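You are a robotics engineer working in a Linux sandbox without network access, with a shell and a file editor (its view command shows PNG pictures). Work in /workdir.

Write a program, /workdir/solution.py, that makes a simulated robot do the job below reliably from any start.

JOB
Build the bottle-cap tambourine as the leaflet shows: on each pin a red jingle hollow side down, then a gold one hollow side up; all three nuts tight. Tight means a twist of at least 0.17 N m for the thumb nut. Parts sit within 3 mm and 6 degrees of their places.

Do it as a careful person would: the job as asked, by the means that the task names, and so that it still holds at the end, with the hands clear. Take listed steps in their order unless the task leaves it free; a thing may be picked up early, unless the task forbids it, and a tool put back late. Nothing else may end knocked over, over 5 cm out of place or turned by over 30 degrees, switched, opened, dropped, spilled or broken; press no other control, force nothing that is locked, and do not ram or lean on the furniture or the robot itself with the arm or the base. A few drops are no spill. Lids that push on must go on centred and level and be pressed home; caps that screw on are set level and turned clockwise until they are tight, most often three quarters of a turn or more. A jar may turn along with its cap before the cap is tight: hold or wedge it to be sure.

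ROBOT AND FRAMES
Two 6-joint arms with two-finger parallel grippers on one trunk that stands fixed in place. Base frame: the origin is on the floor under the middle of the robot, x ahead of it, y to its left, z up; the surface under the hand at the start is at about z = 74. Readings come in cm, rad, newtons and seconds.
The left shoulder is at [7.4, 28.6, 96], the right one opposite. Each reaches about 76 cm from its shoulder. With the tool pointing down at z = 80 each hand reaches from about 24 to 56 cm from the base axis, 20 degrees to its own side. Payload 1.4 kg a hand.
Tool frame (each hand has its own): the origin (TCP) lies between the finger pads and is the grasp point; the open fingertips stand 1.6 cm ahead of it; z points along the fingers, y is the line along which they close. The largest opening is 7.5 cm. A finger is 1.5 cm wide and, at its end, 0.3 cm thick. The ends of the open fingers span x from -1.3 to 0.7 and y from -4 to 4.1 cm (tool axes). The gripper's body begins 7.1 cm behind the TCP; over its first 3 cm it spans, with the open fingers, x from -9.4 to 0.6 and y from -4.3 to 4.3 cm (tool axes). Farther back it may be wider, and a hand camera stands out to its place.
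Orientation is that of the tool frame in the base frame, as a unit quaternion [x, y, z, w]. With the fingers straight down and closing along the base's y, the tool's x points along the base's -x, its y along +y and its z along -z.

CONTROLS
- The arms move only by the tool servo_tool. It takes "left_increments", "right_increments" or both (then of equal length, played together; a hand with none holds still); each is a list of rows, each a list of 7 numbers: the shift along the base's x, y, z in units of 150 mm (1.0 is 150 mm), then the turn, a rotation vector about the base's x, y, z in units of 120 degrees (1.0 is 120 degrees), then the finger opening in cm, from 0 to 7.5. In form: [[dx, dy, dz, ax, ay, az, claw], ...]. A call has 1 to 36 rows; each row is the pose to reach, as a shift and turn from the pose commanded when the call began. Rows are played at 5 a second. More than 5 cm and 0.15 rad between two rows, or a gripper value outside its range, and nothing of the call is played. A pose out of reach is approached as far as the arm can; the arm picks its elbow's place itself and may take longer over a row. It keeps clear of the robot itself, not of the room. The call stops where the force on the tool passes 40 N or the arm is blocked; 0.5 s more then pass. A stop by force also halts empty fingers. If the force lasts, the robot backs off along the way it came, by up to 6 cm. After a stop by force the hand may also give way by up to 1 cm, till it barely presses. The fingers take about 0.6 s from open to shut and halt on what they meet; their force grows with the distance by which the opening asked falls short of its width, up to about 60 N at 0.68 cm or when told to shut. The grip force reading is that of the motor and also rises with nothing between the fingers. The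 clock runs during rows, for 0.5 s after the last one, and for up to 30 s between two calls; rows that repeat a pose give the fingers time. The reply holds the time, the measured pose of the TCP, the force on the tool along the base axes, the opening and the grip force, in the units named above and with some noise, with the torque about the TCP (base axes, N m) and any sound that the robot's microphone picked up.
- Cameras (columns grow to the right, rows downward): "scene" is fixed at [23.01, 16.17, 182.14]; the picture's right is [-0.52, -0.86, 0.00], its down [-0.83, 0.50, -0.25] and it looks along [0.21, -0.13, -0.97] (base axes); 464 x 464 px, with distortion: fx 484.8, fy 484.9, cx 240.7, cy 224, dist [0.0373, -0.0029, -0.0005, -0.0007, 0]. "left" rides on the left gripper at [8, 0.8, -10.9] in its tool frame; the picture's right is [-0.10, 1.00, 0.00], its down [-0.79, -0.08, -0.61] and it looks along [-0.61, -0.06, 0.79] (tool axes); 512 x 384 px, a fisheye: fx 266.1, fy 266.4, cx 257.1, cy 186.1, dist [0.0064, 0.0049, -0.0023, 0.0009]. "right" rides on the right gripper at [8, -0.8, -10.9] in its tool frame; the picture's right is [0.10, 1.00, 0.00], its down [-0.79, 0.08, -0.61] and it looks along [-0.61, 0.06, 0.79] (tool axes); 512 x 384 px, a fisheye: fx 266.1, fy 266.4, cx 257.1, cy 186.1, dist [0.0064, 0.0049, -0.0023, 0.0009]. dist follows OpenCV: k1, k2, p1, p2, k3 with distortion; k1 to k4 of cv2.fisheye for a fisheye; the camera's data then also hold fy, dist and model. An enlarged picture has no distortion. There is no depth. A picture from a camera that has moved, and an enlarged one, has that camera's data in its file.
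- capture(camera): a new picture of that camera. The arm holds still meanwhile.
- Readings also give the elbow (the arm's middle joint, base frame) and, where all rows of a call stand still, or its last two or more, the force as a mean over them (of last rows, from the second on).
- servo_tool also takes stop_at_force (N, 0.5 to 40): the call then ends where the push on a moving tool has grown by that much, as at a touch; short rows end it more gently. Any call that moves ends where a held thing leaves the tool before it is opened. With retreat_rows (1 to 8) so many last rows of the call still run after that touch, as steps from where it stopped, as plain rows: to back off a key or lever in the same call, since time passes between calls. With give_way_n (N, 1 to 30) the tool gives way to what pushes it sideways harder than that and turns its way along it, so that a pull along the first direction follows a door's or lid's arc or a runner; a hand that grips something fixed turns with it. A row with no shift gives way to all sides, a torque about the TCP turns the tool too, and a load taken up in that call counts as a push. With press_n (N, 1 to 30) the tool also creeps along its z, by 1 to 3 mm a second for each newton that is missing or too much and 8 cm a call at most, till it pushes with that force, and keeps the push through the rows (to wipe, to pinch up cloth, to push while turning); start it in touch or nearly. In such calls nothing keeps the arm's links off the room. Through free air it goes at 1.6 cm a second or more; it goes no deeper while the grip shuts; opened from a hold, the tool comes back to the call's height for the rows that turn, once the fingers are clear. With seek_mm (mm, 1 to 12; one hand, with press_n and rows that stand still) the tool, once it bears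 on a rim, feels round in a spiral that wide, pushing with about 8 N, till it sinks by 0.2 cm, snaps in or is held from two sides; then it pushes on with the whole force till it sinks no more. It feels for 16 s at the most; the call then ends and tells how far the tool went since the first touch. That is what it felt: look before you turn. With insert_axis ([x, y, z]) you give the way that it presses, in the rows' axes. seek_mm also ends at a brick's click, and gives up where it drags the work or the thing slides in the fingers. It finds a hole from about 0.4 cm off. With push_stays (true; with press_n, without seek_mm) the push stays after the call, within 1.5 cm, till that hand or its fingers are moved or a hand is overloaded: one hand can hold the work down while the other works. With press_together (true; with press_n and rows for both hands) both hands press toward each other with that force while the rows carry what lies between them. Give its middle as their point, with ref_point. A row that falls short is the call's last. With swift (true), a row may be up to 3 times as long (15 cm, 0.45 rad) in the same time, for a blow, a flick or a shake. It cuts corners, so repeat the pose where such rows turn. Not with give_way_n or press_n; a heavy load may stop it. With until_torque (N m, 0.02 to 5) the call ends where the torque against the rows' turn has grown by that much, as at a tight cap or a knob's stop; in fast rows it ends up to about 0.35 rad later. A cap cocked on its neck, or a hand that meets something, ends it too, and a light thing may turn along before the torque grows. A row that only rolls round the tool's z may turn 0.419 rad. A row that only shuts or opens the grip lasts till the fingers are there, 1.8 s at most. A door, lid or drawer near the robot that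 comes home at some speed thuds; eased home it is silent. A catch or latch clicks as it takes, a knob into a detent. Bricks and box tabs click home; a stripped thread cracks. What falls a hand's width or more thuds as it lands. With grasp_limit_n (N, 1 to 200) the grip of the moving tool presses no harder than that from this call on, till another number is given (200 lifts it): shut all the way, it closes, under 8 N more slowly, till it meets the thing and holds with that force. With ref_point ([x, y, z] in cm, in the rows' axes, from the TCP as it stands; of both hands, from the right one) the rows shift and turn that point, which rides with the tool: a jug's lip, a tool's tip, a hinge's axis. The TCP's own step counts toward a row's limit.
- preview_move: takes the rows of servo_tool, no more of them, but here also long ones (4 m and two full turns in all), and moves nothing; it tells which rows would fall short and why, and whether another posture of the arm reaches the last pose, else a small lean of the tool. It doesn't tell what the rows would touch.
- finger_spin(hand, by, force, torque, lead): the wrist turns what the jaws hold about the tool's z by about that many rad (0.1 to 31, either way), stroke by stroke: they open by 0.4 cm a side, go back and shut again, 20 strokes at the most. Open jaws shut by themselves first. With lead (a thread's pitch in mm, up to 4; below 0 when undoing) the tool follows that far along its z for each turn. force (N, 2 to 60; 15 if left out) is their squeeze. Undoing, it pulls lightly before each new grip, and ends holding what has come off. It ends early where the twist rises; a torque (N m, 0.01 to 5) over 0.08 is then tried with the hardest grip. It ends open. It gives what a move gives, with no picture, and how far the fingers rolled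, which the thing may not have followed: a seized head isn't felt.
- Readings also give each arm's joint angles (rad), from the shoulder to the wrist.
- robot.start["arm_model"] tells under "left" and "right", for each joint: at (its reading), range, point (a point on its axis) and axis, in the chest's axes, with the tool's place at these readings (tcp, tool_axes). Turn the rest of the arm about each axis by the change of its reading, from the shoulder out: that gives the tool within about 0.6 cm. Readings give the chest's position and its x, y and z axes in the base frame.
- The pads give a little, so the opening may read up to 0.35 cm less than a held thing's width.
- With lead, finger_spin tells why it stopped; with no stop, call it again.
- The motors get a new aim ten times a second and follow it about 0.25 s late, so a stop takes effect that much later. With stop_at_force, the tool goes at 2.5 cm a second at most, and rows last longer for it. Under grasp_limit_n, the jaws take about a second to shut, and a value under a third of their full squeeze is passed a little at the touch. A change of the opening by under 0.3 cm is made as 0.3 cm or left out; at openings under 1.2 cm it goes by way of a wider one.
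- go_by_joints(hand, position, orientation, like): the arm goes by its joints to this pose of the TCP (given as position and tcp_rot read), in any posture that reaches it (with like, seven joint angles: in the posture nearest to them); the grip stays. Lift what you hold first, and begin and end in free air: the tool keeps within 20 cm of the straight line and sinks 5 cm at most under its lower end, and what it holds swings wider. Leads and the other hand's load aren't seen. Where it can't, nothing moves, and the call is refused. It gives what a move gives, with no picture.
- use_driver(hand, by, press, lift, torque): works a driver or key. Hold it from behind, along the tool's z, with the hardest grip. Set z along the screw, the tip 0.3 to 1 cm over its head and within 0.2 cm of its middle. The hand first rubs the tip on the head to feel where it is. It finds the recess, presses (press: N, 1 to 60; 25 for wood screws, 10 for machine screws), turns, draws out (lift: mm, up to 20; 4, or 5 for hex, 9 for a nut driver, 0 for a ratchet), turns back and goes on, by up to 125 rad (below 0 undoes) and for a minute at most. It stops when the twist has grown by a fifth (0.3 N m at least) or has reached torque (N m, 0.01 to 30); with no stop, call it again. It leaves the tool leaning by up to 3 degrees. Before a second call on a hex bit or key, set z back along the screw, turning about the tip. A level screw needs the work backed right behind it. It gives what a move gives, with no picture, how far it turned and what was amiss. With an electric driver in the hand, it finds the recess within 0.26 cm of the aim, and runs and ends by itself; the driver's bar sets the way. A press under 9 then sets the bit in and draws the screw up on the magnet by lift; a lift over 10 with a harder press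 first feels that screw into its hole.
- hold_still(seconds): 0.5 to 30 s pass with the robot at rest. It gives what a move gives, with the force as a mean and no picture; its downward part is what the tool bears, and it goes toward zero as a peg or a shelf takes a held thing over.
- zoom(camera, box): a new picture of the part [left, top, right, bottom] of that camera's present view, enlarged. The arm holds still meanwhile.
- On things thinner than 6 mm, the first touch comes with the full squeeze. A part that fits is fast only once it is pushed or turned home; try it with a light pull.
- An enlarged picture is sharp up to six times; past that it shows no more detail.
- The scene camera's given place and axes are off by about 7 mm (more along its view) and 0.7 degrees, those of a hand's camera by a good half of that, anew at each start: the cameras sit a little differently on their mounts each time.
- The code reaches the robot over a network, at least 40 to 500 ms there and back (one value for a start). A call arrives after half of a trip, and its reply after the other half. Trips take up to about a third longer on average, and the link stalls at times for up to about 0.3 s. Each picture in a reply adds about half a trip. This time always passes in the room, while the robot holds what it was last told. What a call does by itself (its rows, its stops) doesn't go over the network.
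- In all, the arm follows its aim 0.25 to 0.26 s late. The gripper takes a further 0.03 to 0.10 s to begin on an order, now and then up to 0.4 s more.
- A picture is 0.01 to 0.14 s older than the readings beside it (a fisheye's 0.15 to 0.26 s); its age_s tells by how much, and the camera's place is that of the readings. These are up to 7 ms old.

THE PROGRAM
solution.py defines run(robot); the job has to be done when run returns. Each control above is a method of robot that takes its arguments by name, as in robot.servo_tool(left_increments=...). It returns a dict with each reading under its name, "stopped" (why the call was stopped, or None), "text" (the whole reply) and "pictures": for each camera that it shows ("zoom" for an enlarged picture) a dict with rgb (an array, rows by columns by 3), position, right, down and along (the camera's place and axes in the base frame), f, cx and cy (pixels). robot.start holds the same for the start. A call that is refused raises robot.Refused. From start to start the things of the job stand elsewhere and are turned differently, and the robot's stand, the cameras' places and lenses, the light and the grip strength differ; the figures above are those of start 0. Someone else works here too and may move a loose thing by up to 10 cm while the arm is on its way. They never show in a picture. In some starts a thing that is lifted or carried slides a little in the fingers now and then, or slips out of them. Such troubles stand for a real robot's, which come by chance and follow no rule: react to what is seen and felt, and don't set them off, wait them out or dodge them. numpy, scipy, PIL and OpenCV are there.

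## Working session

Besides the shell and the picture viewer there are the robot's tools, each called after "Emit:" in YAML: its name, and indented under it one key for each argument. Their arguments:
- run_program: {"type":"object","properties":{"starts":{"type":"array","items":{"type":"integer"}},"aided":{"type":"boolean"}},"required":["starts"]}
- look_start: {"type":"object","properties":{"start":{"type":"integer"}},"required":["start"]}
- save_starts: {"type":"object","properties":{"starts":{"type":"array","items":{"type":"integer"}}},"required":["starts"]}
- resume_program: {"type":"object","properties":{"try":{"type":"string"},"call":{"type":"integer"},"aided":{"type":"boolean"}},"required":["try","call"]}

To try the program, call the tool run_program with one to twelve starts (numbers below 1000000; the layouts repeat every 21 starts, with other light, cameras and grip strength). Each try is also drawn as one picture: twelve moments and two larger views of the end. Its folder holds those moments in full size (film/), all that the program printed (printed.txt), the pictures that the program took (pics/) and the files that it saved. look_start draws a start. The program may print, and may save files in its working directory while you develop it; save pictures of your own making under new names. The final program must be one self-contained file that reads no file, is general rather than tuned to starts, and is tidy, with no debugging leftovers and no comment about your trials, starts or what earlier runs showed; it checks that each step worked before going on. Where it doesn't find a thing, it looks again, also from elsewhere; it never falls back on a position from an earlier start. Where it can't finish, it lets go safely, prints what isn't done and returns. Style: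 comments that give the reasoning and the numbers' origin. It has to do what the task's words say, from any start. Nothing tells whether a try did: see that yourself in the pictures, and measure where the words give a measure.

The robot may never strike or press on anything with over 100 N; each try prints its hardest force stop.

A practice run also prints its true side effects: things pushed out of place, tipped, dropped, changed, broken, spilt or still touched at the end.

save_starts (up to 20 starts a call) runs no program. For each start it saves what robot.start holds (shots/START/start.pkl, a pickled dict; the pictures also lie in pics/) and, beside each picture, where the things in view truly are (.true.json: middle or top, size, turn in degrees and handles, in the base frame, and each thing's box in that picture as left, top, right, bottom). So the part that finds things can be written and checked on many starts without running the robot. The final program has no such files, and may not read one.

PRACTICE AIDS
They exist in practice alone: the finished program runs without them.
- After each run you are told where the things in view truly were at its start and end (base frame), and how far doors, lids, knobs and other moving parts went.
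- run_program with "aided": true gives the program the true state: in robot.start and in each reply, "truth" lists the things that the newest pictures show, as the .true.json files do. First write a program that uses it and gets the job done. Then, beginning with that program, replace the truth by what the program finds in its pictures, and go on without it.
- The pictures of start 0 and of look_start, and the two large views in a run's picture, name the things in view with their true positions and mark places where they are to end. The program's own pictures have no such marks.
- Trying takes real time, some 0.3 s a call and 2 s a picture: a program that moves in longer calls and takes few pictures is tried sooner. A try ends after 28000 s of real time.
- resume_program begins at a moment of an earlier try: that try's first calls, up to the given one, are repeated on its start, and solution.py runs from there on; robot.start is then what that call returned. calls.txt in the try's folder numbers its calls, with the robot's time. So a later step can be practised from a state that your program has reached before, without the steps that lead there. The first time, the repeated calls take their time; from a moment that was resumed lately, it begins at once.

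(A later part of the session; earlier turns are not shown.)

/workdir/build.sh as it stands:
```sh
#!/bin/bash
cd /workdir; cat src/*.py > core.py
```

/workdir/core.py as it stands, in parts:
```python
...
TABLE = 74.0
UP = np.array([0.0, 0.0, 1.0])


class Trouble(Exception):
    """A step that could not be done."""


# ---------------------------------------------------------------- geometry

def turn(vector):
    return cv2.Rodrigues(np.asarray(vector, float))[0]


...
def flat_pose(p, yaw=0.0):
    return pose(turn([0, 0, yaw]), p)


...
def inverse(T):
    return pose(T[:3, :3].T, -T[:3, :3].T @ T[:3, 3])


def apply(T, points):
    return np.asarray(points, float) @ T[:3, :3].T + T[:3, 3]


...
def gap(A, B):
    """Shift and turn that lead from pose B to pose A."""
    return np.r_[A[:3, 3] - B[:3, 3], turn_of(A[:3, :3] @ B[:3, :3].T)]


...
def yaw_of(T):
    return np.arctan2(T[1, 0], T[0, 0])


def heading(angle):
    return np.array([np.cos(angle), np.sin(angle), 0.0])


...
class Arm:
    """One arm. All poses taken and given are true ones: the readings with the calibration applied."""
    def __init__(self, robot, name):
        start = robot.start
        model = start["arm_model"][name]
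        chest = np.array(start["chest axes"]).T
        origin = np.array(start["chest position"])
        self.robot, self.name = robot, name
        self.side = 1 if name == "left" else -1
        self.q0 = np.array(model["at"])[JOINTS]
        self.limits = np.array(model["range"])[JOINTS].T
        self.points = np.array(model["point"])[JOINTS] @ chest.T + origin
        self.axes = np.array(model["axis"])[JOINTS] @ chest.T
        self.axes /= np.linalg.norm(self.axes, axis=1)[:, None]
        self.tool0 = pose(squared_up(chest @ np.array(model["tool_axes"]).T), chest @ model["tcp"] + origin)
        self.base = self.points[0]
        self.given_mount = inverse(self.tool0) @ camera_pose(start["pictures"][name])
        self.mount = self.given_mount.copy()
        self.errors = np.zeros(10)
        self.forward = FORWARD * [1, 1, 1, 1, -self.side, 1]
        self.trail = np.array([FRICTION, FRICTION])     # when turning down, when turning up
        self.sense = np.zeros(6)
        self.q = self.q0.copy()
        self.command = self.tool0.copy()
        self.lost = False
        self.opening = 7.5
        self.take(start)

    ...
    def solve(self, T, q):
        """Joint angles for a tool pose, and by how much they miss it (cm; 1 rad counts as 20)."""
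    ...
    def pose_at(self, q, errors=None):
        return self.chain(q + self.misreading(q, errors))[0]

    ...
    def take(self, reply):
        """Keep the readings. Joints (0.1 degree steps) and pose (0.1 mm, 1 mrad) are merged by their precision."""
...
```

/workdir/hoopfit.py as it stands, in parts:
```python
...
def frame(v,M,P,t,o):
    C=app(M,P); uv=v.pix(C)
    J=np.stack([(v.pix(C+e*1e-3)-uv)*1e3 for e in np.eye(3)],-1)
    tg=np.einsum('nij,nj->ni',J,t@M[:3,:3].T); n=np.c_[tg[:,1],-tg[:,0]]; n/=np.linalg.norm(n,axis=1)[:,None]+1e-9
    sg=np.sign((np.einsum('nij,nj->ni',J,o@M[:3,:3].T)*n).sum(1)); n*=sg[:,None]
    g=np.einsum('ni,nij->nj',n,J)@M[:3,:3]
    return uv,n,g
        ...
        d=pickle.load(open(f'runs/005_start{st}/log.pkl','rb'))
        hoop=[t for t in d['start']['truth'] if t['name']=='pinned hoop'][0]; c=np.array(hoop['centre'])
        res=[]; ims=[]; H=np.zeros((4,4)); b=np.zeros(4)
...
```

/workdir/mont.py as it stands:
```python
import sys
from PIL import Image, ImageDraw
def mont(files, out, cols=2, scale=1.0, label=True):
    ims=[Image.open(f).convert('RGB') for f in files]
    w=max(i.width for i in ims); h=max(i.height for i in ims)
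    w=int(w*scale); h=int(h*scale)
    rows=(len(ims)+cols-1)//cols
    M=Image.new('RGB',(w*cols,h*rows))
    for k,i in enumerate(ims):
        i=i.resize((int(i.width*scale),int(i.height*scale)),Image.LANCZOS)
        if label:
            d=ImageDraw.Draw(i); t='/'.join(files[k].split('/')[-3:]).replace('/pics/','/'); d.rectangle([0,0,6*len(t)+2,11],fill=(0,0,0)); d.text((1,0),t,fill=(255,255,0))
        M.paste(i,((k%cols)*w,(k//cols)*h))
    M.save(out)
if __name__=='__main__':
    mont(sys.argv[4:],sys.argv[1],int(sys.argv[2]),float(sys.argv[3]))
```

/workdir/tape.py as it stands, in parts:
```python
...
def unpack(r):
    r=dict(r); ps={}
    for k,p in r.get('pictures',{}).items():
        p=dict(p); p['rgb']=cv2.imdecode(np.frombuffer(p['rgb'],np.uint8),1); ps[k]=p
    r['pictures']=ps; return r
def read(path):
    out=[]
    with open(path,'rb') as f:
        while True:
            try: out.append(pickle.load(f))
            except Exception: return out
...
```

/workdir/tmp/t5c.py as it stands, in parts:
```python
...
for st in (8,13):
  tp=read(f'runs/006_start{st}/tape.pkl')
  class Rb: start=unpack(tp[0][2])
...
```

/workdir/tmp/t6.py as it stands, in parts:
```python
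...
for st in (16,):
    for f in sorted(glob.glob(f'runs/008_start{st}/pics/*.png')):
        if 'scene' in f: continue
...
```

View /workdir/tmp/m.png

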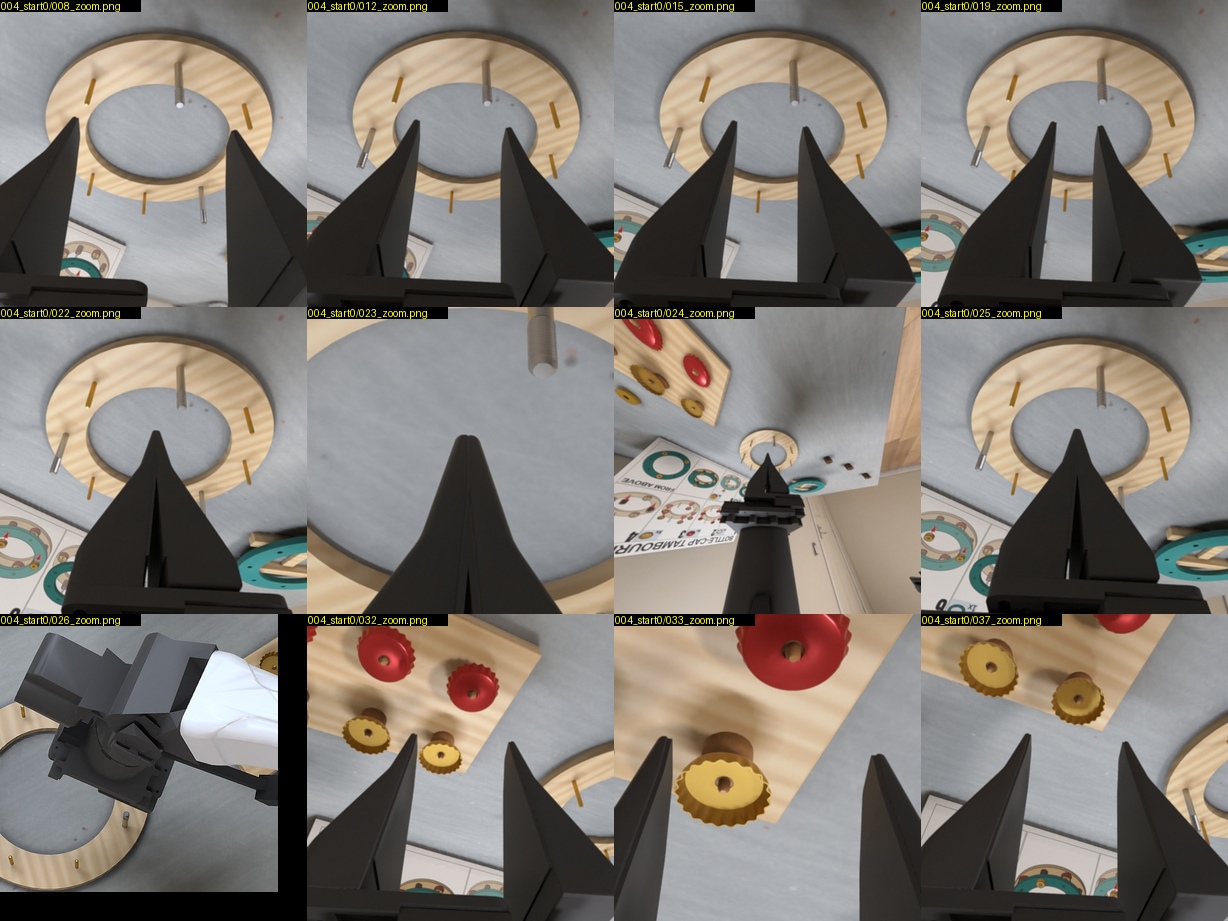

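```bash
cd /workdir; ls runs/004_start0/pics/*zoom.png | tail -n +13; python mont.py tmp/m.png 3 0.8 $(ls runs/004_start0/pics/*zoom.png | tail -n +13 | head -6)
```

```text
runs/004_start0/pics/038_zoom.png
runs/004_start0/pics/043_zoom.png
runs/004_start0/pics/044_zoom.png
runs/004_start0/pics/049_zoom.png
runs/004_start0/pics/050_zoom.png
```

View /workdir/tmp/m.png

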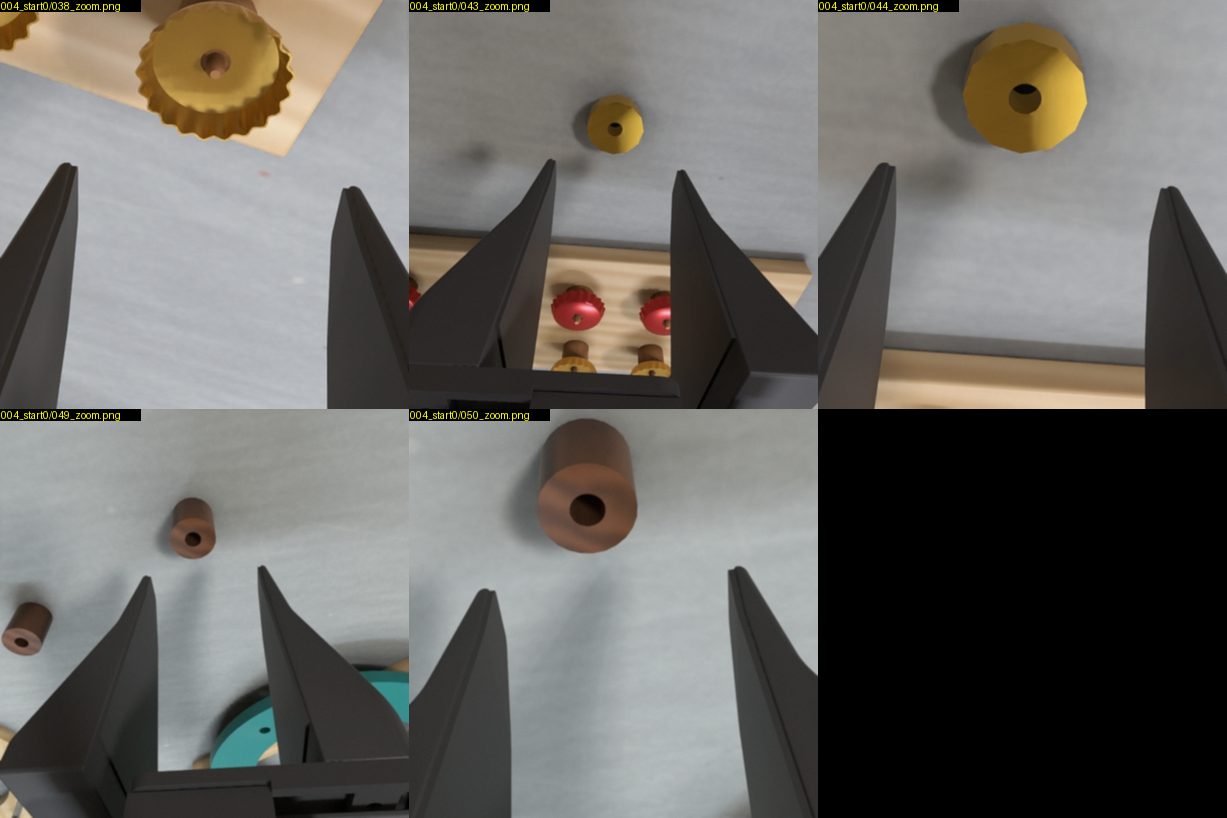

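```bash
cd /workdir; cat > src/20_vision.py <<'E'

# ---------------------------------------------------------------- pictures

def ramp(x, low, high):
    return np.clip((x - low) / (high - low), 0, 1)


def sample(image, uv):
    """Values at pixel positions (any shape, last axis u, v); NaN outside the picture."""
    uv = np.asarray(uv, np.float32)
    flat = np.atleast_3d(uv) if uv.ndim == 3 else uv.reshape(1, -1, 2)
    values = cv2.remap(image, flat[..., 0], flat[..., 1], cv2.INTER_LINEAR,
                       borderMode=cv2.BORDER_CONSTANT, borderValue=(np.nan,) * 4)
    return values.reshape(uv.shape[:-1] + image.shape[2:])


class View:
    """A hand camera's picture, with the joint angles it was taken at."""

    def __init__(self, arm, picture):
        self.arm, self.q, self.rgb = arm, arm.q.copy(), picture["rgb"]
        self.focal = np.array([picture["f"], picture.get("fy", picture["f"])])
        self.middle = np.array([picture["cx"], picture["cy"]])
        self.fisheye = np.array(picture["dist"][:4]) if picture.get("model") == "fisheye" else None
        self.layers = {}

    @property
    def pose(self):
        return self.arm.pose_at(self.q) @ self.arm.mount

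    def bend(self, angle):
        return angle * (1 + np.polyval(np.r_[self.fisheye[::-1], 0], angle * angle))

    def pixels(self, points):
        """Pixels of points given in the camera's frame."""
        xy, z = points[..., :2], points[..., 2:]
        if self.fisheye is None:
            return xy / np.maximum(z, 1e-3) * self.focal + self.middle
        r = np.linalg.norm(xy, axis=-1, keepdims=True) + 1e-9
        return xy / r * self.bend(np.minimum(np.arctan2(r, z), 1.6)) * self.focal + self.middle

    def project(self, points):
        return self.pixels(apply(inverse(self.pose), points))

    def rays(self, uv):
        """Directions, in the camera's frame, of pixels."""
        xy = (np.asarray(uv, float) - self.middle) / self.focal
        r = np.linalg.norm(xy, axis=-1, keepdims=True) + 1e-9
        if self.fisheye is None:
            angle = np.arctan(r)
        else:
            angles = np.linspace(0, 1.6, 200)
            angle = np.interp(r, self.bend(angles), angles)
        return np.concatenate([xy / r * np.sin(angle), np.cos(angle)], -1)

    def on_level(self, uv, z):
        """Where pixels lie on the level plane at height z."""
        T = self.pose
        rays = self.rays(uv) @ T[:3, :3].T
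        return T[:3, 3] + rays * (z - T[2, 3]) / np.minimum(rays[..., 2:], -0.05)

    def layer(self, name):
        """Colour layers; the table is (1, 1, 1), which takes out the camera's cast and gain."""
        if name not in self.layers:
            self.layers[name] = LAYERS[name](self.layer, self).astype(np.float32)
        return self.layers[name]


# warm is (R - B) / sum and rosy (R - G) / sum. Pale wood lies near (0.12, 0.05), brass and gold at
# (0.33, 0.10), the beads at (0.20, 0.13), the red jingles at (0.45, 0.45) and teal at (-0.2, -0.2).
LAYERS = {
    "colour": lambda get, view: view.rgb / view.arm.grey,
    "light": lambda get, view: get("colour").mean(2),
    "dark": lambda get, view: -get("light"),
    "contrast": lambda get, view: get("colour") @ np.array([[1, 0.7, 0.12], [0, -0.7, 0.12], [-1, 0, 0.12]]),
    "warm": lambda get, view: get("colour") @ [1, 0, -1] / (3 * get("light") + 0.15),
    "rosy": lambda get, view: get("colour") @ [1, -1, 0] / (3 * get("light") + 0.15),
    "hue": lambda get, view: get("rosy") / np.maximum(get("warm"), 0.03),
    "plain": lambda get, view: ramp(np.hypot(get("warm"), get("rosy")), 0.08, 0.025),
    "table": lambda get, view: ramp(np.hypot(get("warm"), get("rosy")), 0.045, 0.025) * ramp(get("light"), 0.3, 0.4),
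    "wood": lambda get, view: ramp(get("warm"), 0.02, 0.08) * ramp(get("rosy"), 0.2, 0.14),
    "teal": lambda get, view: ramp(get("rosy"), -0.04, -0.12) * ramp(get("warm") - get("rosy"), -0.14, -0.08),
    "red": lambda get, view: ramp(get("rosy"), 0.12, 0.25) * ramp(get("hue"), 0.7, 0.85),
    "gold": lambda get, view: ramp(get("warm") - 1.2 * get("rosy"), 0.07, 0.16),
    "brown": lambda get, view: ramp(get("rosy"), 0.025, 0.08) * ramp(get("hue"), 0.42, 0.56) * ramp(get("rosy"), 0.3, 0.22),
}


def table_grey(views):
    """The commonest near-grey colour where the views look at the middle of the work area."""
    x, y = np.meshgrid(np.arange(38, 62.0), np.arange(-40, 40.0))
    points = np.stack([x, y, np.full_like(x, TABLE)], -1)
    rgb = np.vstack([sample(v.rgb.astype(np.float32), v.project(points)).reshape(-1, 3) for v in views])
    rgb = rgb[np.nan_to_num(rgb.mean(1)) > 80]
    tint = rgb @ np.array([[1, 1], [0, -1], [-1, 0]]) / rgb.sum(1, keepdims=True)
    counts = np.histogram2d(*tint.T, bins=41, range=[[-0.082, 0.082]] * 2)[0]
    peak = np.unravel_index(ndimage.gaussian_filter(counts, 1).argmax(), counts.shape)
    return np.median(rgb[np.abs(tint - (np.array(peak) - 20) * 0.004).max(1) < 0.012], axis=0)


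# ---------------------------------------------------------------- shapes
# A shape maps the camera's place, in the thing's own frame, to sets of edge points:
# (points, tangents, outward directions, the layer that falls off going outward).

def circle(radius, z, count):
    angles = (np.arange(count) + 0.5) * 2 * np.pi / count
    out = np.c_[np.cos(angles), np.sin(angles), np.zeros(count)]
    return out * radius + z * UP, np.cross(UP, out), out


def ring_edges(eye, colour):
    """Outline of a hoop whose top is at z = 0, and the brink above each side that the camera sees."""
    edges = []
    for radius, sign in ((HOOP_OUTER, 1), (HOOP_INNER, -1)):
        top, along, out = circle(radius, 0, 140)
        facing = sign * ((eye - top) * out).sum(1) / np.linalg.norm(eye - top, axis=1)
        edges.append((top - np.outer(facing > 0, UP * HOOP_THICK), along, sign * out, colour))
        edges.append((top[facing > 0.2], along[facing > 0.2], sign * out[facing > 0.2], "light"))
    return edges


def post_edges(eye, posts, radius, low, high, colour):
    """Both flanks of upright rods."""
    axis = np.array([post_at(k) + z * UP for k in posts for z in np.arange(low, high, 0.2)]).reshape(-1, 3)
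    side = np.cross(UP, eye - axis)
    side /= np.linalg.norm(side, axis=1, keepdims=True)
    return [(axis + s * radius * side, np.tile(UP, (len(axis), 1)), s * side, colour) for s in (1, -1)]


def turned_edges(eye, profile, colour, at=np.zeros(3), count=72):
    """Outline of a convex body of revolution: in each direction, the circle that stands out farthest."""
    eye = eye - at
    sight = -eye / np.linalg.norm(eye)
    across = np.cross(sight, [0.01, 0.02, 1])
    across /= np.linalg.norm(across)
    ways = circle(1, 0, count)[2][:, :2] @ np.array([across, np.cross(sight, across)])
    rims = np.vstack([circle(r, z, 180)[0] for r, z in profile])
    best = rims[(((rims - eye) / ((rims - eye) @ sight)[:, None]) @ ways.T).argmax(0)]
    return [(best + at, np.cross(sight, ways), ways, colour)]


def hole_edges(radius, z, at=np.zeros(3), count=24):
    rim, along, out = circle(radius, z, count)
    return [(rim + at, along, out, "dark")]


def post_at(k):
    return POST_RING * heading(k * np.pi / 4)


# ---------------------------------------------------------------- fitting shapes to pictures

def seek_edges(view, uv, normals, reach, layer):
    """Along each normal, the offset (px) of the colour edge at which the layer falls off, and its weight."""
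    step = max(0.5, reach / 16)
    blur = max(1.6, reach / 12 / step)
    skip = int(round(1.5 * blur)) + 1
    s = np.arange(-int(reach / step) - skip - 1, int(reach / step) + skip + 2) * step
    lines = uv[:, None] + s[:, None] * normals[:, None]
    beside = normals[:, None, ::-1] * [1.2, -1.2]
    colour, value = (sum(sample(view.layer(name), lines + k * beside) for k in (-1, 0, 1)) / 3
                     for name in ("contrast", layer))
    slope = np.linalg.norm(ndimage.gaussian_filter1d(colour, blur, axis=1, order=1), axis=2) * blur
    fall = np.roll(value, skip, 1) - np.roll(value, -skip, 1)
    if layer in ("light", "dark"):
        fall = fall * 3
    peak = (slope >= np.roll(slope, 1, 1)) & (slope >= np.roll(slope, -1, 1)) & (np.abs(s) <= reach)
    quality = np.nan_to_num(ramp(slope, 0.004, 0.03) * ramp(fall, 0.1, 0.5)) * peak
    score = quality * np.nan_to_num(np.sqrt(slope) * np.minimum(fall, 1)) * np.exp(-(s / reach) ** 2)
    rows, best = np.arange(len(uv)), np.clip(score.argmax(1), 1, len(s) - 2)
    a, b, c = (np.nan_to_num(slope[rows, best + k]) for k in (-1, 0, 1))
    offset = s[best] + 0.5 * step * np.clip((a - c) / np.minimum(a - 2 * b + c, -1e-9), -1, 1)
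    return offset, quality[rows, best]


class Fit:
    """A shape's pose in a camera's frame, drawn onto the edges of the picture.

    slack is how far (cm, rad; the thing's own axes) the first guess may be off, and reach how far (cm)
    edges are sought at first. The search narrows from there to about two pixels.
    """

    def __init__(self, view, shape, guess, slack, reach, rough=0.0):
        self.view, M, moved = view, guess, np.zeros(6)
        scale = view.focal[0] / np.linalg.norm(guess[:3, 3])
        finest = max(2.0, rough * scale)
        reaches = [max(reach * scale, finest)] * 2
        while reaches[-1] > finest:
            reaches.append(max(reaches[-1] * 0.65, finest))
        prior = np.diag(1 / np.array(slack, float) ** 2)
        for reach in reaches + [finest]:
            A, offset, quality, uv = self.measure(shape, M, reach, reach <= max(5, 1.6 * finest))
            noise, x = max(reach / 3, 0.8), np.zeros(6)
            for share in (1.2, 0.9, 0.7, 0.55, 0.5, 0.5):
                w = quality * np.clip(1 - ((offset - A @ x) / (share * reach)) ** 2, 0, 1) ** 2
                self.certainty = A.T @ (A * w[:, None]) / noise ** 2
                x = np.linalg.solve(self.certainty + prior, A.T @ (w * offset) / noise ** 2 - prior @ moved)
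            M, moved = M @ pose(turn(x[3:]), x[:3]), moved + x
        self.local, self.found = M, uv[w > 0.3]
        self.share = len(self.found) / max(len(uv), 30)     # of the edge points that lie in the picture

    def measure(self, shape, M, reach, fine):
        view, rows = self.view, []
        for points, along, out, layer in shape(inverse(M)[:3, 3]):
            if not len(points) or (layer in ("light", "dark") and not fine):
                continue
            C = apply(M, points)
            uv = view.pixels(C)
            J = np.stack([(view.pixels(C + e * 1e-3) - uv) * 1e3 for e in M[:3, :3].T], -1)
            normals = np.einsum("nij,nj->ni", J, along)[:, ::-1] * [1, -1]
            normals /= np.linalg.norm(normals, axis=1, keepdims=True) + 1e-9
            normals *= np.sign(np.einsum("nij,nj,ni->n", J, out, normals))[:, None]
            slopes = np.einsum("ni,nij->nj", normals, J)
            offset, quality = seek_edges(view, uv, normals, reach, layer)
            inside = np.all((uv > 4) & (uv < np.array(view.rgb.shape[1::-1]) - 5), axis=1)
            rows.append([part[inside] for part in (np.c_[slopes, np.cross(points, slopes)], offset, quality,
                                                   uv + normals * offset[:, None])])
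        return [np.concatenate(part) for part in zip(*rows)]

    @property
    def pose(self):
        return self.view.pose @ self.local


def fit_at(view, shape, T, slack, reach, rough=0.0):
    """Fit from a guess given in the base frame."""
    return Fit(view, shape, inverse(view.pose) @ T, slack, reach, rough)


# ---------------------------------------------------------------- finding things

GRID = 0.5      # cm a cell in maps of the table
GRID_X, GRID_Y = np.meshgrid(np.arange(10, 95, GRID), np.arange(-80, 80, GRID), indexing="ij")


def from_above(view, layer, z):
    """A layer laid out on the plane at height z; NaN where the picture doesn't show it."""
    return sample(view.layer(layer), view.project(np.stack([GRID_X, GRID_Y, np.full_like(GRID_X, z)], -1)))


def spot_ring(view, colour, z):
    """Best place for a hoop of this colour, and the share of a perfect match that it has."""
    r = np.hypot(*np.meshgrid(*[np.arange(-12, 12.1, GRID)] * 2))
    band = (r > HOOP_INNER) & (r < HOOP_OUTER)
    rims = ((r > HOOP_INNER - 2.5) & (r < HOOP_INNER - 0.5), (r > HOOP_OUTER + 0.5) & (r < HOOP_OUTER + 2))
    layout = np.nan_to_num(from_above(view, colour, z))
    on, inside, outside = (cv2.filter2D(layout, -1, (m / m.sum()).astype(np.float32)) for m in (band, *rims))
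    score = on - np.maximum(inside, outside)
    best = np.unravel_index(score.argmax(), score.shape)
    return np.array([GRID_X[best], GRID_Y[best], z]), score[best]
E
cat >> src/10_base.py <<'E'
E
python - <<'E'
s=open('/workdir/src/10_base.py').read()
s=s.replace('''UP = np.array([0.0, 0.0, 1.0])
''','''UP = np.array([0.0, 0.0, 1.0])

# The kit's measures (cm). Eight posts stand 45 degrees apart; counted from a bolt they are:
BOLTS, PINS = (0, 3, 6), (1, 2, 4, 5, 7)
HOOP_OUTER, HOOP_INNER, HOOP_THICK, POST_RING = 10.0, 6.6, 0.9, 8.3
BOLT_HIGH, BOLT_RADIUS, PIN_HIGH, PIN_RADIUS = 4.4, 0.3, 2.7, 0.15
HOOP_TOP, STAND_TOP = TABLE + HOOP_THICK, TABLE + 1.5
''')
open('/workdir/src/10_base.py','w').write(s)
E
./build.sh
cat > dev.py <<'E'
"""Development helpers."""
import sys; sys.path.insert(0,'/workdir')
from core import *
from tape import *
import glob, time, pickle
np.set_printoptions(precision=2,suppress=True,linewidth=220)
def replay(d):
    tp=read(d+'/tape.pkl')
    class Rb: start=unpack(tp[0][2])
    A={h:Arm(Rb,h) for h in ('left','right')}; views=[]
    for i,(name,kw,r) in enumerate(tp[1:]):
        if isinstance(r,str): continue
        if name in('capture','zoom'):
            if kw['camera']=='scene': continue
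            p=list(unpack(r)['pictures'].values())[0]; v=View(A[kw['camera']],p); v.box=kw.get('box'); v.call=i+1; v.width=v.arm.width; v.truth=r.get('truth'); views.append(v)
        elif 'left_position' in r:
            for a in A.values(): a.take(r)
    return Rb.start,A,views
def draw(v,pts,scale=1,im=None,crop=None):
    im=(v.rgb if im is None else im).clip(0,255).astype(np.uint8)[...,::-1]; o=np.zeros(2)
    if crop is not None:
        x0,y0,x1,y1=[int(c) for c in crop]; P=600; im=cv2.copyMakeBorder(im,P,P,P,P,0)[y0+P:y1+P,x0+P:x1+P]; o=np.array([x0,y0])
    im=cv2.resize(im,None,fx=scale,fy=scale,interpolation=cv2.INTER_CUBIC if scale>=1 else cv2.INTER_AREA)
    for k,uv in enumerate(pts):
        c=[(0,255,0),(0,0,255),(255,0,0),(255,0,255),(0,255,255)][k%5]
        for u in np.asarray(uv).reshape(-1,2)-o:
            if np.all(np.isfinite(u)) and np.abs(u).max()<3000: cv2.circle(im,(int(round(((u[0]+.5)*scale-.5)*16)),int(round(((u[1]+.5)*scale-.5)*16))),12,c,-1,cv2.LINE_AA,4)
    return im
def sheet(ims,cols,out='/workdir/tmp/m.png'):
    h=max(i.shape[0] for i in ims); w=max(i.shape[1] for i in ims); M=np.zeros((h*((len(ims)+cols-1)//cols),w*cols,3),np.uint8)
    for k,i in enumerate(ims): M[k//cols*h:k//cols*h+i.shape[0],k%cols*w:k%cols*w+i.shape[1]]=i
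    cv2.imwrite(out,M)
E
cat > tmp/t7.py <<'E'
from dev import *
ims=[]
for st in (14,16):
    start,A,views=replay(f'runs/008_start{st}')
    hoop=[t for t in start['truth'] if t['name']=='pinned hoop'][0]; c=np.array(hoop['centre'])
    for h,a in A.items():
        vs=[v for v in views if v.arm is a]; a.grey=table_grey([v for v in vs if v.box is None]); print(h,a.grey)
        for v in vs:
            t0=time.time()
            p,sc=spot_ring(v,'wood',HOOP_TOP); p2,sc2=spot_ring(v,'teal',76.4); line='%s %s %.2f teal %s %.2f'%(v.call,(p-c)[:2],sc,p2[:2],sc2); pts=[]
            for p,sc,col in ((p,sc,'wood'),(p2,sc2,'teal')):
              if sc>0.35:
                f=fit_at(v,lambda e:ring_edges(e,col),flat_pose(p),[3,3,2,.08,.08,1e-3],1.5)
                line+=' | %s %s %.2f'%(f.pose[:3,3],np.degrees(f.pose[:2,2]),f.share); pts.append(f.found)
            print(line,'%.2f'%(time.time()-t0))
            if st==16 and pts: ims.append(draw(v,pts,0.6))
sheet(ims[:12],4)
E
PYTHONPATH=. python tmp/t7.py
```

```text
Traceback (most recent call last):
  File "/workdir/tmp/t7.py", line 1, in <module>
    from dev import *
  File "/workdir/dev.py", line 3, in <module>
    from core import *
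  File "/workdir/core.py", line 1, in <module>
    import cv2
ModuleNotFoundError: No module named 'cv2'
```

```bash
cd /workdir; echo $PYTHONPATH; cat > py <<'E'
#!/bin/bash
cd /workdir; PYTHONPATH=/workdir:$PYTHONPATH exec python "$@"
E
chmod +x py; ./py tmp/t7.py
```

```text
left [148.89 156.71 162.79]
2 [-3.7  0.6] 0.45 teal [60.5 34. ] 0.35 | [58.89  5.01 73.14] [ 1.45 -0.87] 0.87 | [62.76 33.35 74.95] [ 0.43 -1.7 ] 0.24 0.13
6 [-3.7  1.1] 0.37 teal [60.5 34.5] 0.63 | [58.91  6.34 73.53] [ 1.78 -1.36] 0.92 | [62.67 34.26 75.19] [ 1.45 -1.46] 0.69 0.11
7 [ 9.3 73.1] 0.19 teal [60.5 34. ] 0.40 | [62.52 34.38 75.41] [ 1.53 -1.53] 0.89 0.10
9 [-1.7  0.6] 0.77 teal [62.5 34.5] 0.87 | [59.81  6.25 74.19] [ 0.45 -1.32] 0.91 | [63.08 34.51 76.28] [ 0.7  -1.42] 0.70 0.11
11 [-1.2  0.1] 0.44 teal [63. 34.] 0.90 | [59.62  5.78 74.91] [ 0.53 -0.94] 0.44 | [63.64 34.01 76.45] [ 0.26 -0.85] 0.61 0.12
13 [-0.7  0.1] 0.94 teal [94.5  2. ] 0.21 | [59.9   6.25 74.84] [ 0.36 -1.17] 0.93 0.10
15 [-0.7  0.6] 0.87 teal [94.5 -4.5] 0.14 | [59.83  6.24 74.77] [ 0.04 -0.63] 0.93 0.09
17 [-0.7  0.1] 0.78 teal [ 94.5 -10.5] 0.17 | [60.07  6.09 74.76] [ 0.14 -1.14] 0.92 0.09
19 [-0.2 -0.4] 0.90 teal [64.  34.5] 0.25 | [60.05  6.21 75.13] [ 0.55 -1.51] 0.92 0.09
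right [164.26 170.   174.9 ]
4 [ 1.3 -0.9] 0.29 teal [90.5  1.5] 0.15 0.04
22 [ 34.3 -21.4] 0.12 teal [94.5 -3.5] 0.18 0.05
23 [  9.8 -86.4] 0.11 teal [ 92.5 -56.5] 0.00 0.05
25 [0.8 1.1] 0.56 teal [64.5 38. ] 0.35 | [60.81  7.48 75.92] [-1.05 -2.12] 0.89 0.11
27 [-0.2  0.6] 0.66 teal [54.  23.5] 0.07 | [60.24  7.17 75.3 ] [-0.04 -2.28] 0.66 0.08
29 [0.3 1.1] 0.63 teal [67. 41.] 0.22 | [60.55  7.59 75.64] [-0.44 -2.55] 0.85 0.09
31 [-0.2  1.1] 0.73 teal [65. 40.] 0.16 | [60.16  7.53 75.31] [-0.15 -2.6 ] 0.91 0.08
left [155.36 162.53 160.21]
2 [-0.1  5. ] 0.23 teal [64.5 24.5] 0.54 | [66.97 23.55 75.36] [-1.55 -1.35] 0.49 0.06
6 [41.9  8.5] 0.28 teal [67.  22.5] 0.66 | [67.12 22.39 76.98] [-2.28  0.07] 0.80 0.06
7 [16.9 90.5] 0.26 teal [ 10. -80.] 0.00 0.03
9 [ 2.4 -1. ] 0.58 teal [66.5 21. ] 0.77 | [ 55.06 -11.58  76.02] [-1.8   1.77] 0.93 | [66.04 21.2  76.92] [-1.74  1.71] 0.73 0.08
11 [1.9 0. ] 0.63 teal [65. 22.] 0.48 | [ 54.44 -11.04  75.51] [-1.85  1.45] 0.79 | [65.83 21.89 76.37] [-2.25  0.7 ] 0.45 0.08
13 [ 1.4 -2. ] 0.60 teal [ 94.5 -29. ] 0.13 | [ 53.75 -12.82  76.15] [-1.79  2.99] 0.92 0.07
15 [ 0.4 -1.5] 0.87 teal [ 80.5 -41.5] 0.03 | [ 53.02 -12.3   75.23] [-0.43  1.41] 0.91 0.07
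17 [ 0.4 -1.5] 0.56 teal [ 94.5 -17. ] 0.13 | [ 53.05 -12.42  75.85] [-0.7  3.3] 0.90 0.06
19 [ 0.4 -1.5] 0.68 teal [94.5 -7. ] 0.17 | [ 53.   -12.35  75.64] [-1.72  3.43] 0.94 0.06
right [141.95 149.23 151.05]
4 [-1.6 -3. ] 0.47 teal [ 94.5 -26. ] 0.18 | [ 53.45 -12.02  72.73] [ 3.24 -1.04] 0.85 0.06
22 [ 0.4 -0.5] 0.48 teal [92.5  2. ] 0.16 | [ 54.4  -10.87  74.18] [ 2.25 -2.25] 0.91 0.06
23 [ 16.9 -69. ] 0.15 teal [ 81.  -26.5] 0.07 0.03
25 [-2.1 -1.5] 0.52 teal [64. 16.] 0.28 | [ 52.49 -11.54  73.06] [ 3.26 -0.91] 0.84 0.07
27 [-2.1 -3.5] 0.48 teal [63.  13.5] 0.30 | [ 52.07 -13.97  72.96] [1.89 1.8 ] 0.54 0.06
29 [-1.6 -1. ] 0.73 teal [65. 16.] 0.35 | [ 51.83 -11.86  73.73] [2.97 0.75] 0.88 0.06
31 [-1.1 -2. ] 0.58 teal [84.5 -4. ] 0.11 | [ 51.92 -11.5   73.51] [3.91 1.05] 0.90 0.07
33 [41.9  8. ] 0.23 teal [63.5 14. ] 0.30 0.04
35 [-1.6  0. ] 0.65 teal [ 90. -23.] 0.22 | [ 52.32 -11.74  73.68] [ 1.46 -0.17] 0.94 0.07
```

```bash
cd /workdir; cat > src/35_calibration.py <<'E'

# ---------------------------------------------------------------- calibration

TIP_X, TIP_Z, TIP_SPAN = 0.3, 1.6, 7.8      # the open fingertips' ends as the camera sees them (tool frame)


def find_fingertips(views):
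    """The point between the open fingertips in the camera's frame, from equal zooms of different backgrounds."""
    view, given = views[0], views[0].arm.given_mount
    bright = np.max([v.layer("light") for v in views], axis=0)      # only the fingers stay dark in all
    rays = []
    for side in (1, -1):
        x, y = np.meshgrid(np.arange(-2.5, 2, 0.01), np.arange(-1.6, 1.6, 0.01), indexing="ij")
        patch = apply(inverse(given), np.stack([x + TIP_X, y + side * TIP_SPAN / 2, np.full_like(x, TIP_Z)], -1))
        light = np.nan_to_num(sample(bright, view.pixels(patch)), nan=1)
        level = (np.percentile(light, 4) + np.percentile(light[x > 0], 40)) / 2
        labels = ndimage.label(light < level)[0]
        finger = labels == np.bincount(labels[:60][labels[:60] > 0], minlength=2).argmax()
        end = finger & (x > x[finger].max() - 0.15)
        rays.append(patch[end].mean(0) / np.linalg.norm(patch[end].mean(0)))
    across = TIP_SPAN * given[1, :3]
    lengths = np.linalg.lstsq(np.c_[rays[0], -rays[1]], across, rcond=None)[0]
    return (rays[0] * lengths[0] + rays[1] * lengths[1]) / 2


def calibrate(arms, sightings):
    """Find each arm's joint errors and camera tilt such that all sightings of each hoop agree and lie level.

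    sightings maps the height of a hoop's top to its fits. Returns each fit's misfit in standard deviations.
    """
    spread = np.r_[[0.04] * 6, [0.008] * 4, [0.004] * 3]     # rad: "2 to 6 degrees" in all, sag, "0.4 degrees"
    play = np.diag(np.r_[[0.07] * 3, [0.002] * 3] ** 2)      # what backlash leaves unexplained
    fits = [(z, fit) for z, group in sightings.items() for fit in group]
    roots = [np.linalg.cholesky(np.linalg.inv(np.linalg.inv(f.certainty + np.eye(6)) * 4 + play)).T for _, f in fits]
    levels = [z for z, group in sightings.items() if group]

    def misfits(x):
        for arm, own in zip(arms, x[:26].reshape(2, 13) * spread):
            R = turn(own[10:]) @ arm.given_mount[:3, :3]
            arm.errors, arm.mount = own[:10], pose(R, [TIP_X, 0, TIP_Z] - R @ arm.fingertips)
        centres = dict(zip(levels, x[26:].reshape(-1, 2)))
        return np.array([root @ gap(inverse(flat_pose([*centres[z], z], yaw_of(fit.pose))) @ fit.pose, np.eye(4))
                         for (z, fit), root in zip(fits, roots)])

    def cost(x):
        m = misfits(x)
        soft = (1 + (m * m).sum(1, keepdims=True) / 25) ** -0.35     # a wrong fit mustn't spoil the rest
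        return np.r_[(m * soft).ravel(), x[:26]]

    start = np.r_[np.zeros(26), *[np.median([f.pose[:2, 3] for f in sightings[z]], axis=0) for z in levels]]
    return np.linalg.norm(misfits(least_squares(cost, start, diff_step=None, xtol=1e-4, ftol=1e-4).x), axis=1)
E
./build.sh
cat > tmp/t8.py <<'E'
from dev import *
for d in sys.argv[1:]:
    start,A,views=replay(d); t0=time.time()
    tr={t['name']:np.array(t['centre']) for t in start['truth']}
    S={HOOP_TOP:[],76.4:[]}
    for h,a in A.items():
        vs=[v for v in views if v.arm is a]; a.grey=table_grey([v for v in vs if v.box is None])
        a.fingertips=find_fingertips([v for v in vs if v.box and v.box[1]==0]); print(h,'tips in given tool frame',apply(a.given_mount,a.fingertips))
        for v in vs:
            for col,z in (('wood',HOOP_TOP),('teal',76.4)):
              p,sc=spot_ring(v,col,z)
              if sc>0.4:
                f=fit_at(v,lambda e:ring_edges(e,col),flat_pose(p),[3,3,2,.08,.08,1e-3],1.5)
                if f.share>0.6: S[z].append(f)
    m=calibrate(list(A.values()),S); print(time.time()-t0,m)
    for a in A.values(): print(np.degrees(a.errors),a.mount[:3,3]-a.given_mount[:3,3],np.degrees(gap(a.mount,a.given_mount)[3:]))
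    for z,n in ((HOOP_TOP,'pinned hoop'),(76.4,'teal hoop')):
        for f in S[z]: print('  ',f.view.arm.name[0],f.view.call,f.pose[:3,3]-[*tr[n][:2],z],np.degrees(f.pose[:2,2]),end='')
        print()
E
./py tmp/t8.py runs/008_start14 runs/008_start16
```

```text
left tips in given tool frame [ 0.66 -0.25  1.2 ]
right tips in given tool frame [ 0.74 -0.18  1.48]
3.504673957824707 [9.26 2.8  2.05 2.91 3.76 4.99 5.86 2.04 2.12 1.51 3.79 2.96 0.77 3.13]
[-0.74 -1.9   1.78 -0.88 -0.84  1.2   1.08 -0.45  0.77  1.35] [-0.32  0.27  0.43] [ 0.06 -0.2   0.05]
[-0.27  0.07 -1.11  1.97  1.76 -1.01  0.62  0.1   0.53  0.7 ] [-0.43  0.15  0.13] [-0.13 -0.05 -0.02]
   l 2 [ 0.53 -0.08 -0.95] [-0.32 -0.8 ]   l 9 [0.39 0.06 0.12] [-0.27  0.26]   l 13 [0.28 0.07 0.06] [0.35 0.21]   l 15 [ 0.2  -0.07  0.04] [0.31 0.06]   l 17 [0.24 0.04 0.17] [0.25 0.37]   l 19 [0.21 0.24 0.14] [0.64 0.25]   r 25 [ 0.55 -0.28  0.  ] [-0.25  0.07]   r 27 [ 0.13  0.09 -0.01] [-0.02 -0.31]   r 29 [0.22 0.2  0.04] [-0.02 -0.03]   r 31 [ 0.29  0.   -0.01] [ 0.18 -0.04]
   l 6 [ 0.32  0.17 -0.31] [-0.02 -0.57]   l 7 [ 0.16  0.28 -0.09] [ 0.05 -0.63]   l 9 [ 0.19  0.13 -0.03] [-0.02  0.16]   l 11 [ 0.45  0.1  -0.3 ] [-0.38  0.69]
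left tips in given tool frame [0.52 0.26 1.85]
right tips in given tool frame [ 0.8  -0.17  2.23]
2.7171177864074707 [ 2.55  2.15 13.51  5.28  3.33  2.67  2.06  1.14  1.8   3.72  4.05  5.87  6.14  0.96]
[-1.99 -0.61  0.71  2.14 -0.43 -3.05  0.99 -0.44  0.39  0.66] [-0.22 -0.3  -0.25] [-0.22 -0.    0.03]
[ 0.78 -1.18  0.25 -1.96 -1.1  -4.48  0.71  0.03  0.8   0.72] [-0.45  0.14 -0.6 ] [-0.07 -0.24 -0.08]
   l 9 [ 0.66  1.16 -0.04] [-0.01  0.09]   l 11 [ 0.5   0.9  -0.06] [-0.01  0.59]   l 13 [1.05 0.54 0.54] [-0.13  0.57]   l 15 [ 0.25  0.98 -0.17] [ 0.44 -0.09]   l 17 [0.49 1.   0.15] [0.26 0.26]   l 19 [0.5  1.19 0.05] [0.28 0.17]   r 4 [ 0.48  1.04 -0.15] [ 0.05 -0.34]   r 22 [0.39 0.89 0.09] [ 0.25 -0.07]   r 25 [0.53 0.99 0.11] [ 0.42 -0.2 ]   r 29 [0.54 1.15 0.08] [ 0.83 -0.46]   r 31 [0.38 1.23 0.16] [0.35 0.07]   r 35 [0.58 0.95 0.04] [ 0.66 -0.84]
   l 6 [-0.31  1.76 -0.46] [ 0.14 -0.32]   l 9 [-0.24  1.64 -0.03] [0.05 0.03]
```

```bash
cd /workdir; sed -i 's/^TIP_X, TIP_Z, TIP_SPAN = 0.3,/TIP_X, TIP_Z, TIP_SPAN = 0.65,/' src/35_calibration.py; ./build.sh; cat >> tmp/t8.py <<'E'
    ims=[draw(f.view,[f.found],0.8) for z in S for f in S[z]]
    bad=np.argsort(-m)[:3]; sheet([ims[i] for i in bad],3)
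E
./py tmp/t8.py runs/008_start14 runs/008_start16
```

```text
left tips in given tool frame [ 0.66 -0.25  1.2 ]
right tips in given tool frame [ 0.77 -0.2   1.44]
2.7364895343780518 [7.28 2.99 2.01 2.19 3.39 3.04 4.18 2.61 1.54 1.33 3.6  2.67 0.78 2.3 ]
[-0.42 -1.52  1.06 -0.61 -0.79  1.2   1.   -0.48  0.76  0.64] [0.01 0.29 0.42] [ 0.14 -0.09  0.05]
[-0.32 -0.23 -1.13  2.21  1.8  -0.98  0.69  0.15  0.45  0.55] [-0.12  0.17  0.17] [-0.13 -0.03 -0.01]
   l 2 [ 0.3  -0.44 -0.78] [-0.35 -0.78]   l 9 [ 0.21 -0.23  0.13] [-0.29  0.28]   l 13 [ 0.02 -0.17  0.04] [0.3  0.25]   l 15 [ 0.08 -0.23  0.  ] [0.28 0.24]   l 17 [ 0.11 -0.26  0.08] [0.21 0.4 ]   l 19 [ 0.03 -0.14  0.12] [0.42 0.19]   r 25 [ 0.28 -0.42 -0.03] [-0.29  0.07]   r 27 [-0.18 -0.22  0.09] [-0.04 -0.28]   r 29 [ 0.05 -0.11  0.06] [ 0.02 -0.01]   r 31 [ 0.09 -0.2  -0.04] [ 0.17 -0.03]
   l 6 [ 0.3  -0.17 -0.3 ] [-0.05 -0.57]   l 7 [ 0.14 -0.05 -0.09] [ 0.02 -0.63]   l 9 [ 0.18 -0.17 -0.03] [-0.03  0.18]   l 11 [ 0.39 -0.17 -0.19] [-0.38  0.72]
left tips in given tool frame [0.53 0.26 1.85]
right tips in given tool frame [ 0.8  -0.17  2.23]
2.5087814331054688 [ 1.99  2.27 13.    3.51  2.99  2.02  1.75  0.9   1.49  2.75  2.48  3.31  5.99  0.82]
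[-1.92 -0.62  0.49  2.33 -0.46 -3.    0.97 -0.48  0.25  0.22] [ 0.1  -0.32 -0.27] [-0.3   0.1   0.03]
[ 1.08 -1.12 -0.01 -1.77 -0.92 -4.24  0.8  -0.04  0.86  0.15] [-0.06  0.15 -0.58] [-0.04 -0.4  -0.07]
   l 9 [ 0.43  1.18 -0.07] [-0.04  0.07]   l 11 [0.21 1.06 0.04] [-0.01  0.53]   l 13 [0.78 0.71 0.59] [-0.17  0.57]   l 15 [ 0.17  1.14 -0.14] [0.39 0.02]   l 17 [0.32 1.08 0.11] [0.22 0.28]   l 19 [0.23 1.22 0.06] [0.21 0.15]   r 4 [ 0.28  1.16 -0.16] [-0.06 -0.08]   r 22 [ 0.27  1.07 -0.01] [0.1  0.03]   r 25 [0.33 1.07 0.07] [ 0.23 -0.21]   r 29 [0.24 1.17 0.07] [ 0.63 -0.37]   r 31 [0.27 1.21 0.09] [ 0.37 -0.1 ]   r 35 [0.34 1.18 0.02] [ 0.32 -0.53]
   l 6 [-0.51  1.64 -0.49] [ 0.13 -0.35]   l 9 [-0.48  1.66 -0.04] [0.02 0.01]
```

View /workdir/tmp/m.png

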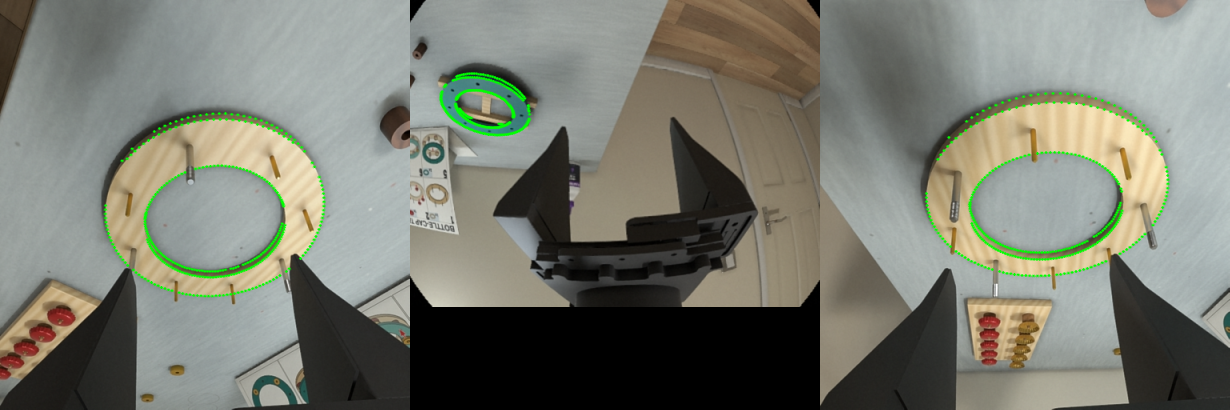

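```bash
cd /workdir; python - <<'E'
s=open('src/20_vision.py').read()
s=s.replace("def seek_edges(view, uv, normals, reach, layer):\n    \"\"\"Along each normal, the offset (px) of the colour edge at which the layer falls off, and its weight.\"\"\"",
"""def seek_edges(view, uv, normals, reach, layer, fine):
    \"\"\"Along each normal, the offset (px) at which the layer falls off, and its weight.

    A fine search takes the steepest change of colour there, which blur and shading don't shift.
    \"\"\"""")
s=s.replace("""    colour, value = (sum(sample(view.layer(name), lines + k * beside) for k in (-1, 0, 1)) / 3
                     for name in ("contrast", layer))
    slope = np.linalg.norm(ndimage.gaussian_filter1d(colour, blur, axis=1, order=1), axis=2) * blur
""","""    colour, value = (sum(sample(view.layer(name), lines + k * beside) for k in (-1, 0, 1)) / 3
                     for name in ("contrast", layer))
    slope = np.linalg.norm(ndimage.gaussian_filter1d(colour if fine else 0.2 * value[..., None], blur, axis=1, order=1), axis=2) * blur
""")
s=s.replace("seek_edges(view, uv, normals, reach, layer)\n","seek_edges(view, uv, normals, reach, layer, fine)\n")
open('src/20_vision.py','w').write(s)
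s=open('src/35_calibration.py').read()
s=s.replace("""    play = np.diag(np.r_[[0.07] * 3, [0.002] * 3] ** 2)      # what backlash leaves unexplained
""","")
s=s.replace("""    roots = [np.linalg.cholesky(np.linalg.inv(np.linalg.inv(f.certainty + np.eye(6)) * 4 + play)).T for _, f in fits]
""","""    roots = []
    for _, fit in fits:
        eye = inverse(fit.local)[:3, 3]
        doubt = np.linalg.inv(fit.certainty + np.eye(6)) * 4 + np.diag(np.r_[[0.06] * 3, [0.002] * 3] ** 2)    # backlash
        doubt[:3, :3] += np.outer(eye, eye) * (eye @ eye) * (0.06 / fit.view.focal[0]) ** 2     # range, from the size
        roots.append(np.linalg.cholesky(np.linalg.inv(doubt)).T)
""")
open('src/35_calibration.py','w').write(s)
E
./build.sh; ./py tmp/t8.py runs/008_start14 runs/008_start16
```

```text
left tips in given tool frame [ 0.66 -0.25  1.2 ]
right tips in given tool frame [ 0.77 -0.2   1.44]
2.948777198791504 [8.6  1.95 2.13 2.3  3.59 3.34 4.41 2.01 1.6  1.26 2.68 2.62 1.09 1.98]
[-0.4  -1.61  1.23 -0.66 -0.82  1.26  0.91 -0.42  0.72  0.78] [0.01 0.29 0.42] [ 0.13 -0.11  0.06]
[-0.31 -0.54 -0.84  2.12  1.8  -0.97  0.83  0.21  0.41  0.63] [-0.11  0.16  0.17] [-0.14 -0.07 -0.01]
   l 2 [ 0.24 -0.51 -0.84] [-0.29 -0.73]   l 9 [ 0.1  -0.25  0.05] [-0.23  0.31]   l 13 [-0.05 -0.18  0.06] [0.31 0.28]   l 15 [ 0.04 -0.23  0.04] [0.29 0.24]   l 17 [ 0.03 -0.26  0.07] [0.23 0.44]   l 19 [-0.04 -0.17  0.14] [0.44 0.25]   r 25 [ 0.2  -0.44  0.01] [-0.38  0.05]   r 27 [-0.26 -0.28  0.12] [-0.08 -0.31]   r 29 [ 0.01 -0.14  0.05] [0.06 0.01]   r 31 [ 0.02 -0.25 -0.03] [ 0.15 -0.05]
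   l 6 [ 0.22 -0.24 -0.37] [-0.02 -0.51]   l 7 [ 0.06 -0.12 -0.16] [ 0.05 -0.57]   l 9 [ 0.07 -0.18 -0.12] [0.03 0.21]   l 11 [ 0.28 -0.11 -0.26] [-0.32  0.71]
left tips in given tool frame [0.53 0.26 1.85]
right tips in given tool frame [ 0.8  -0.17  2.23]
2.661698818206787 [ 1.72  1.41 16.41  3.65  3.48  2.05  1.52  0.71  1.65  2.81  2.4   3.61  3.79  1.81]
[-2.   -0.93  0.9   2.16 -0.5  -2.8   0.95 -0.35  0.41  0.36] [ 0.12 -0.33 -0.26] [-0.35  0.03  0.03]
[ 1.21 -1.21  0.1  -1.81 -0.97 -4.24  0.82 -0.05  0.86  0.23] [-0.06  0.15 -0.58] [-0.04 -0.38 -0.09]
   l 9 [ 0.36  1.27 -0.13] [0.01 0.14]   l 11 [ 0.21  1.27 -0.01] [-0.05  0.53]   l 13 [0.77 0.81 0.64] [-0.14  0.6 ]   l 15 [ 0.13  1.26 -0.11] [0.49 0.05]   l 17 [0.21 1.25 0.1 ] [0.31 0.34]   l 19 [0.17 1.36 0.08] [0.26 0.19]   r 4 [ 0.22  1.31 -0.12] [-0.1  -0.12]   r 22 [0.19 1.21 0.02] [ 0.08 -0.  ]   r 25 [0.24 1.21 0.09] [ 0.23 -0.25]   r 29 [0.17 1.3  0.09] [ 0.64 -0.42]   r 31 [0.21 1.32 0.12] [ 0.36 -0.11]   r 35 [0.26 1.32 0.03] [ 0.36 -0.62]
   l 6 [-0.62  1.66 -0.55] [ 0.13 -0.26]   l 9 [-0.7   1.8  -0.15] [0.07 0.08]
```

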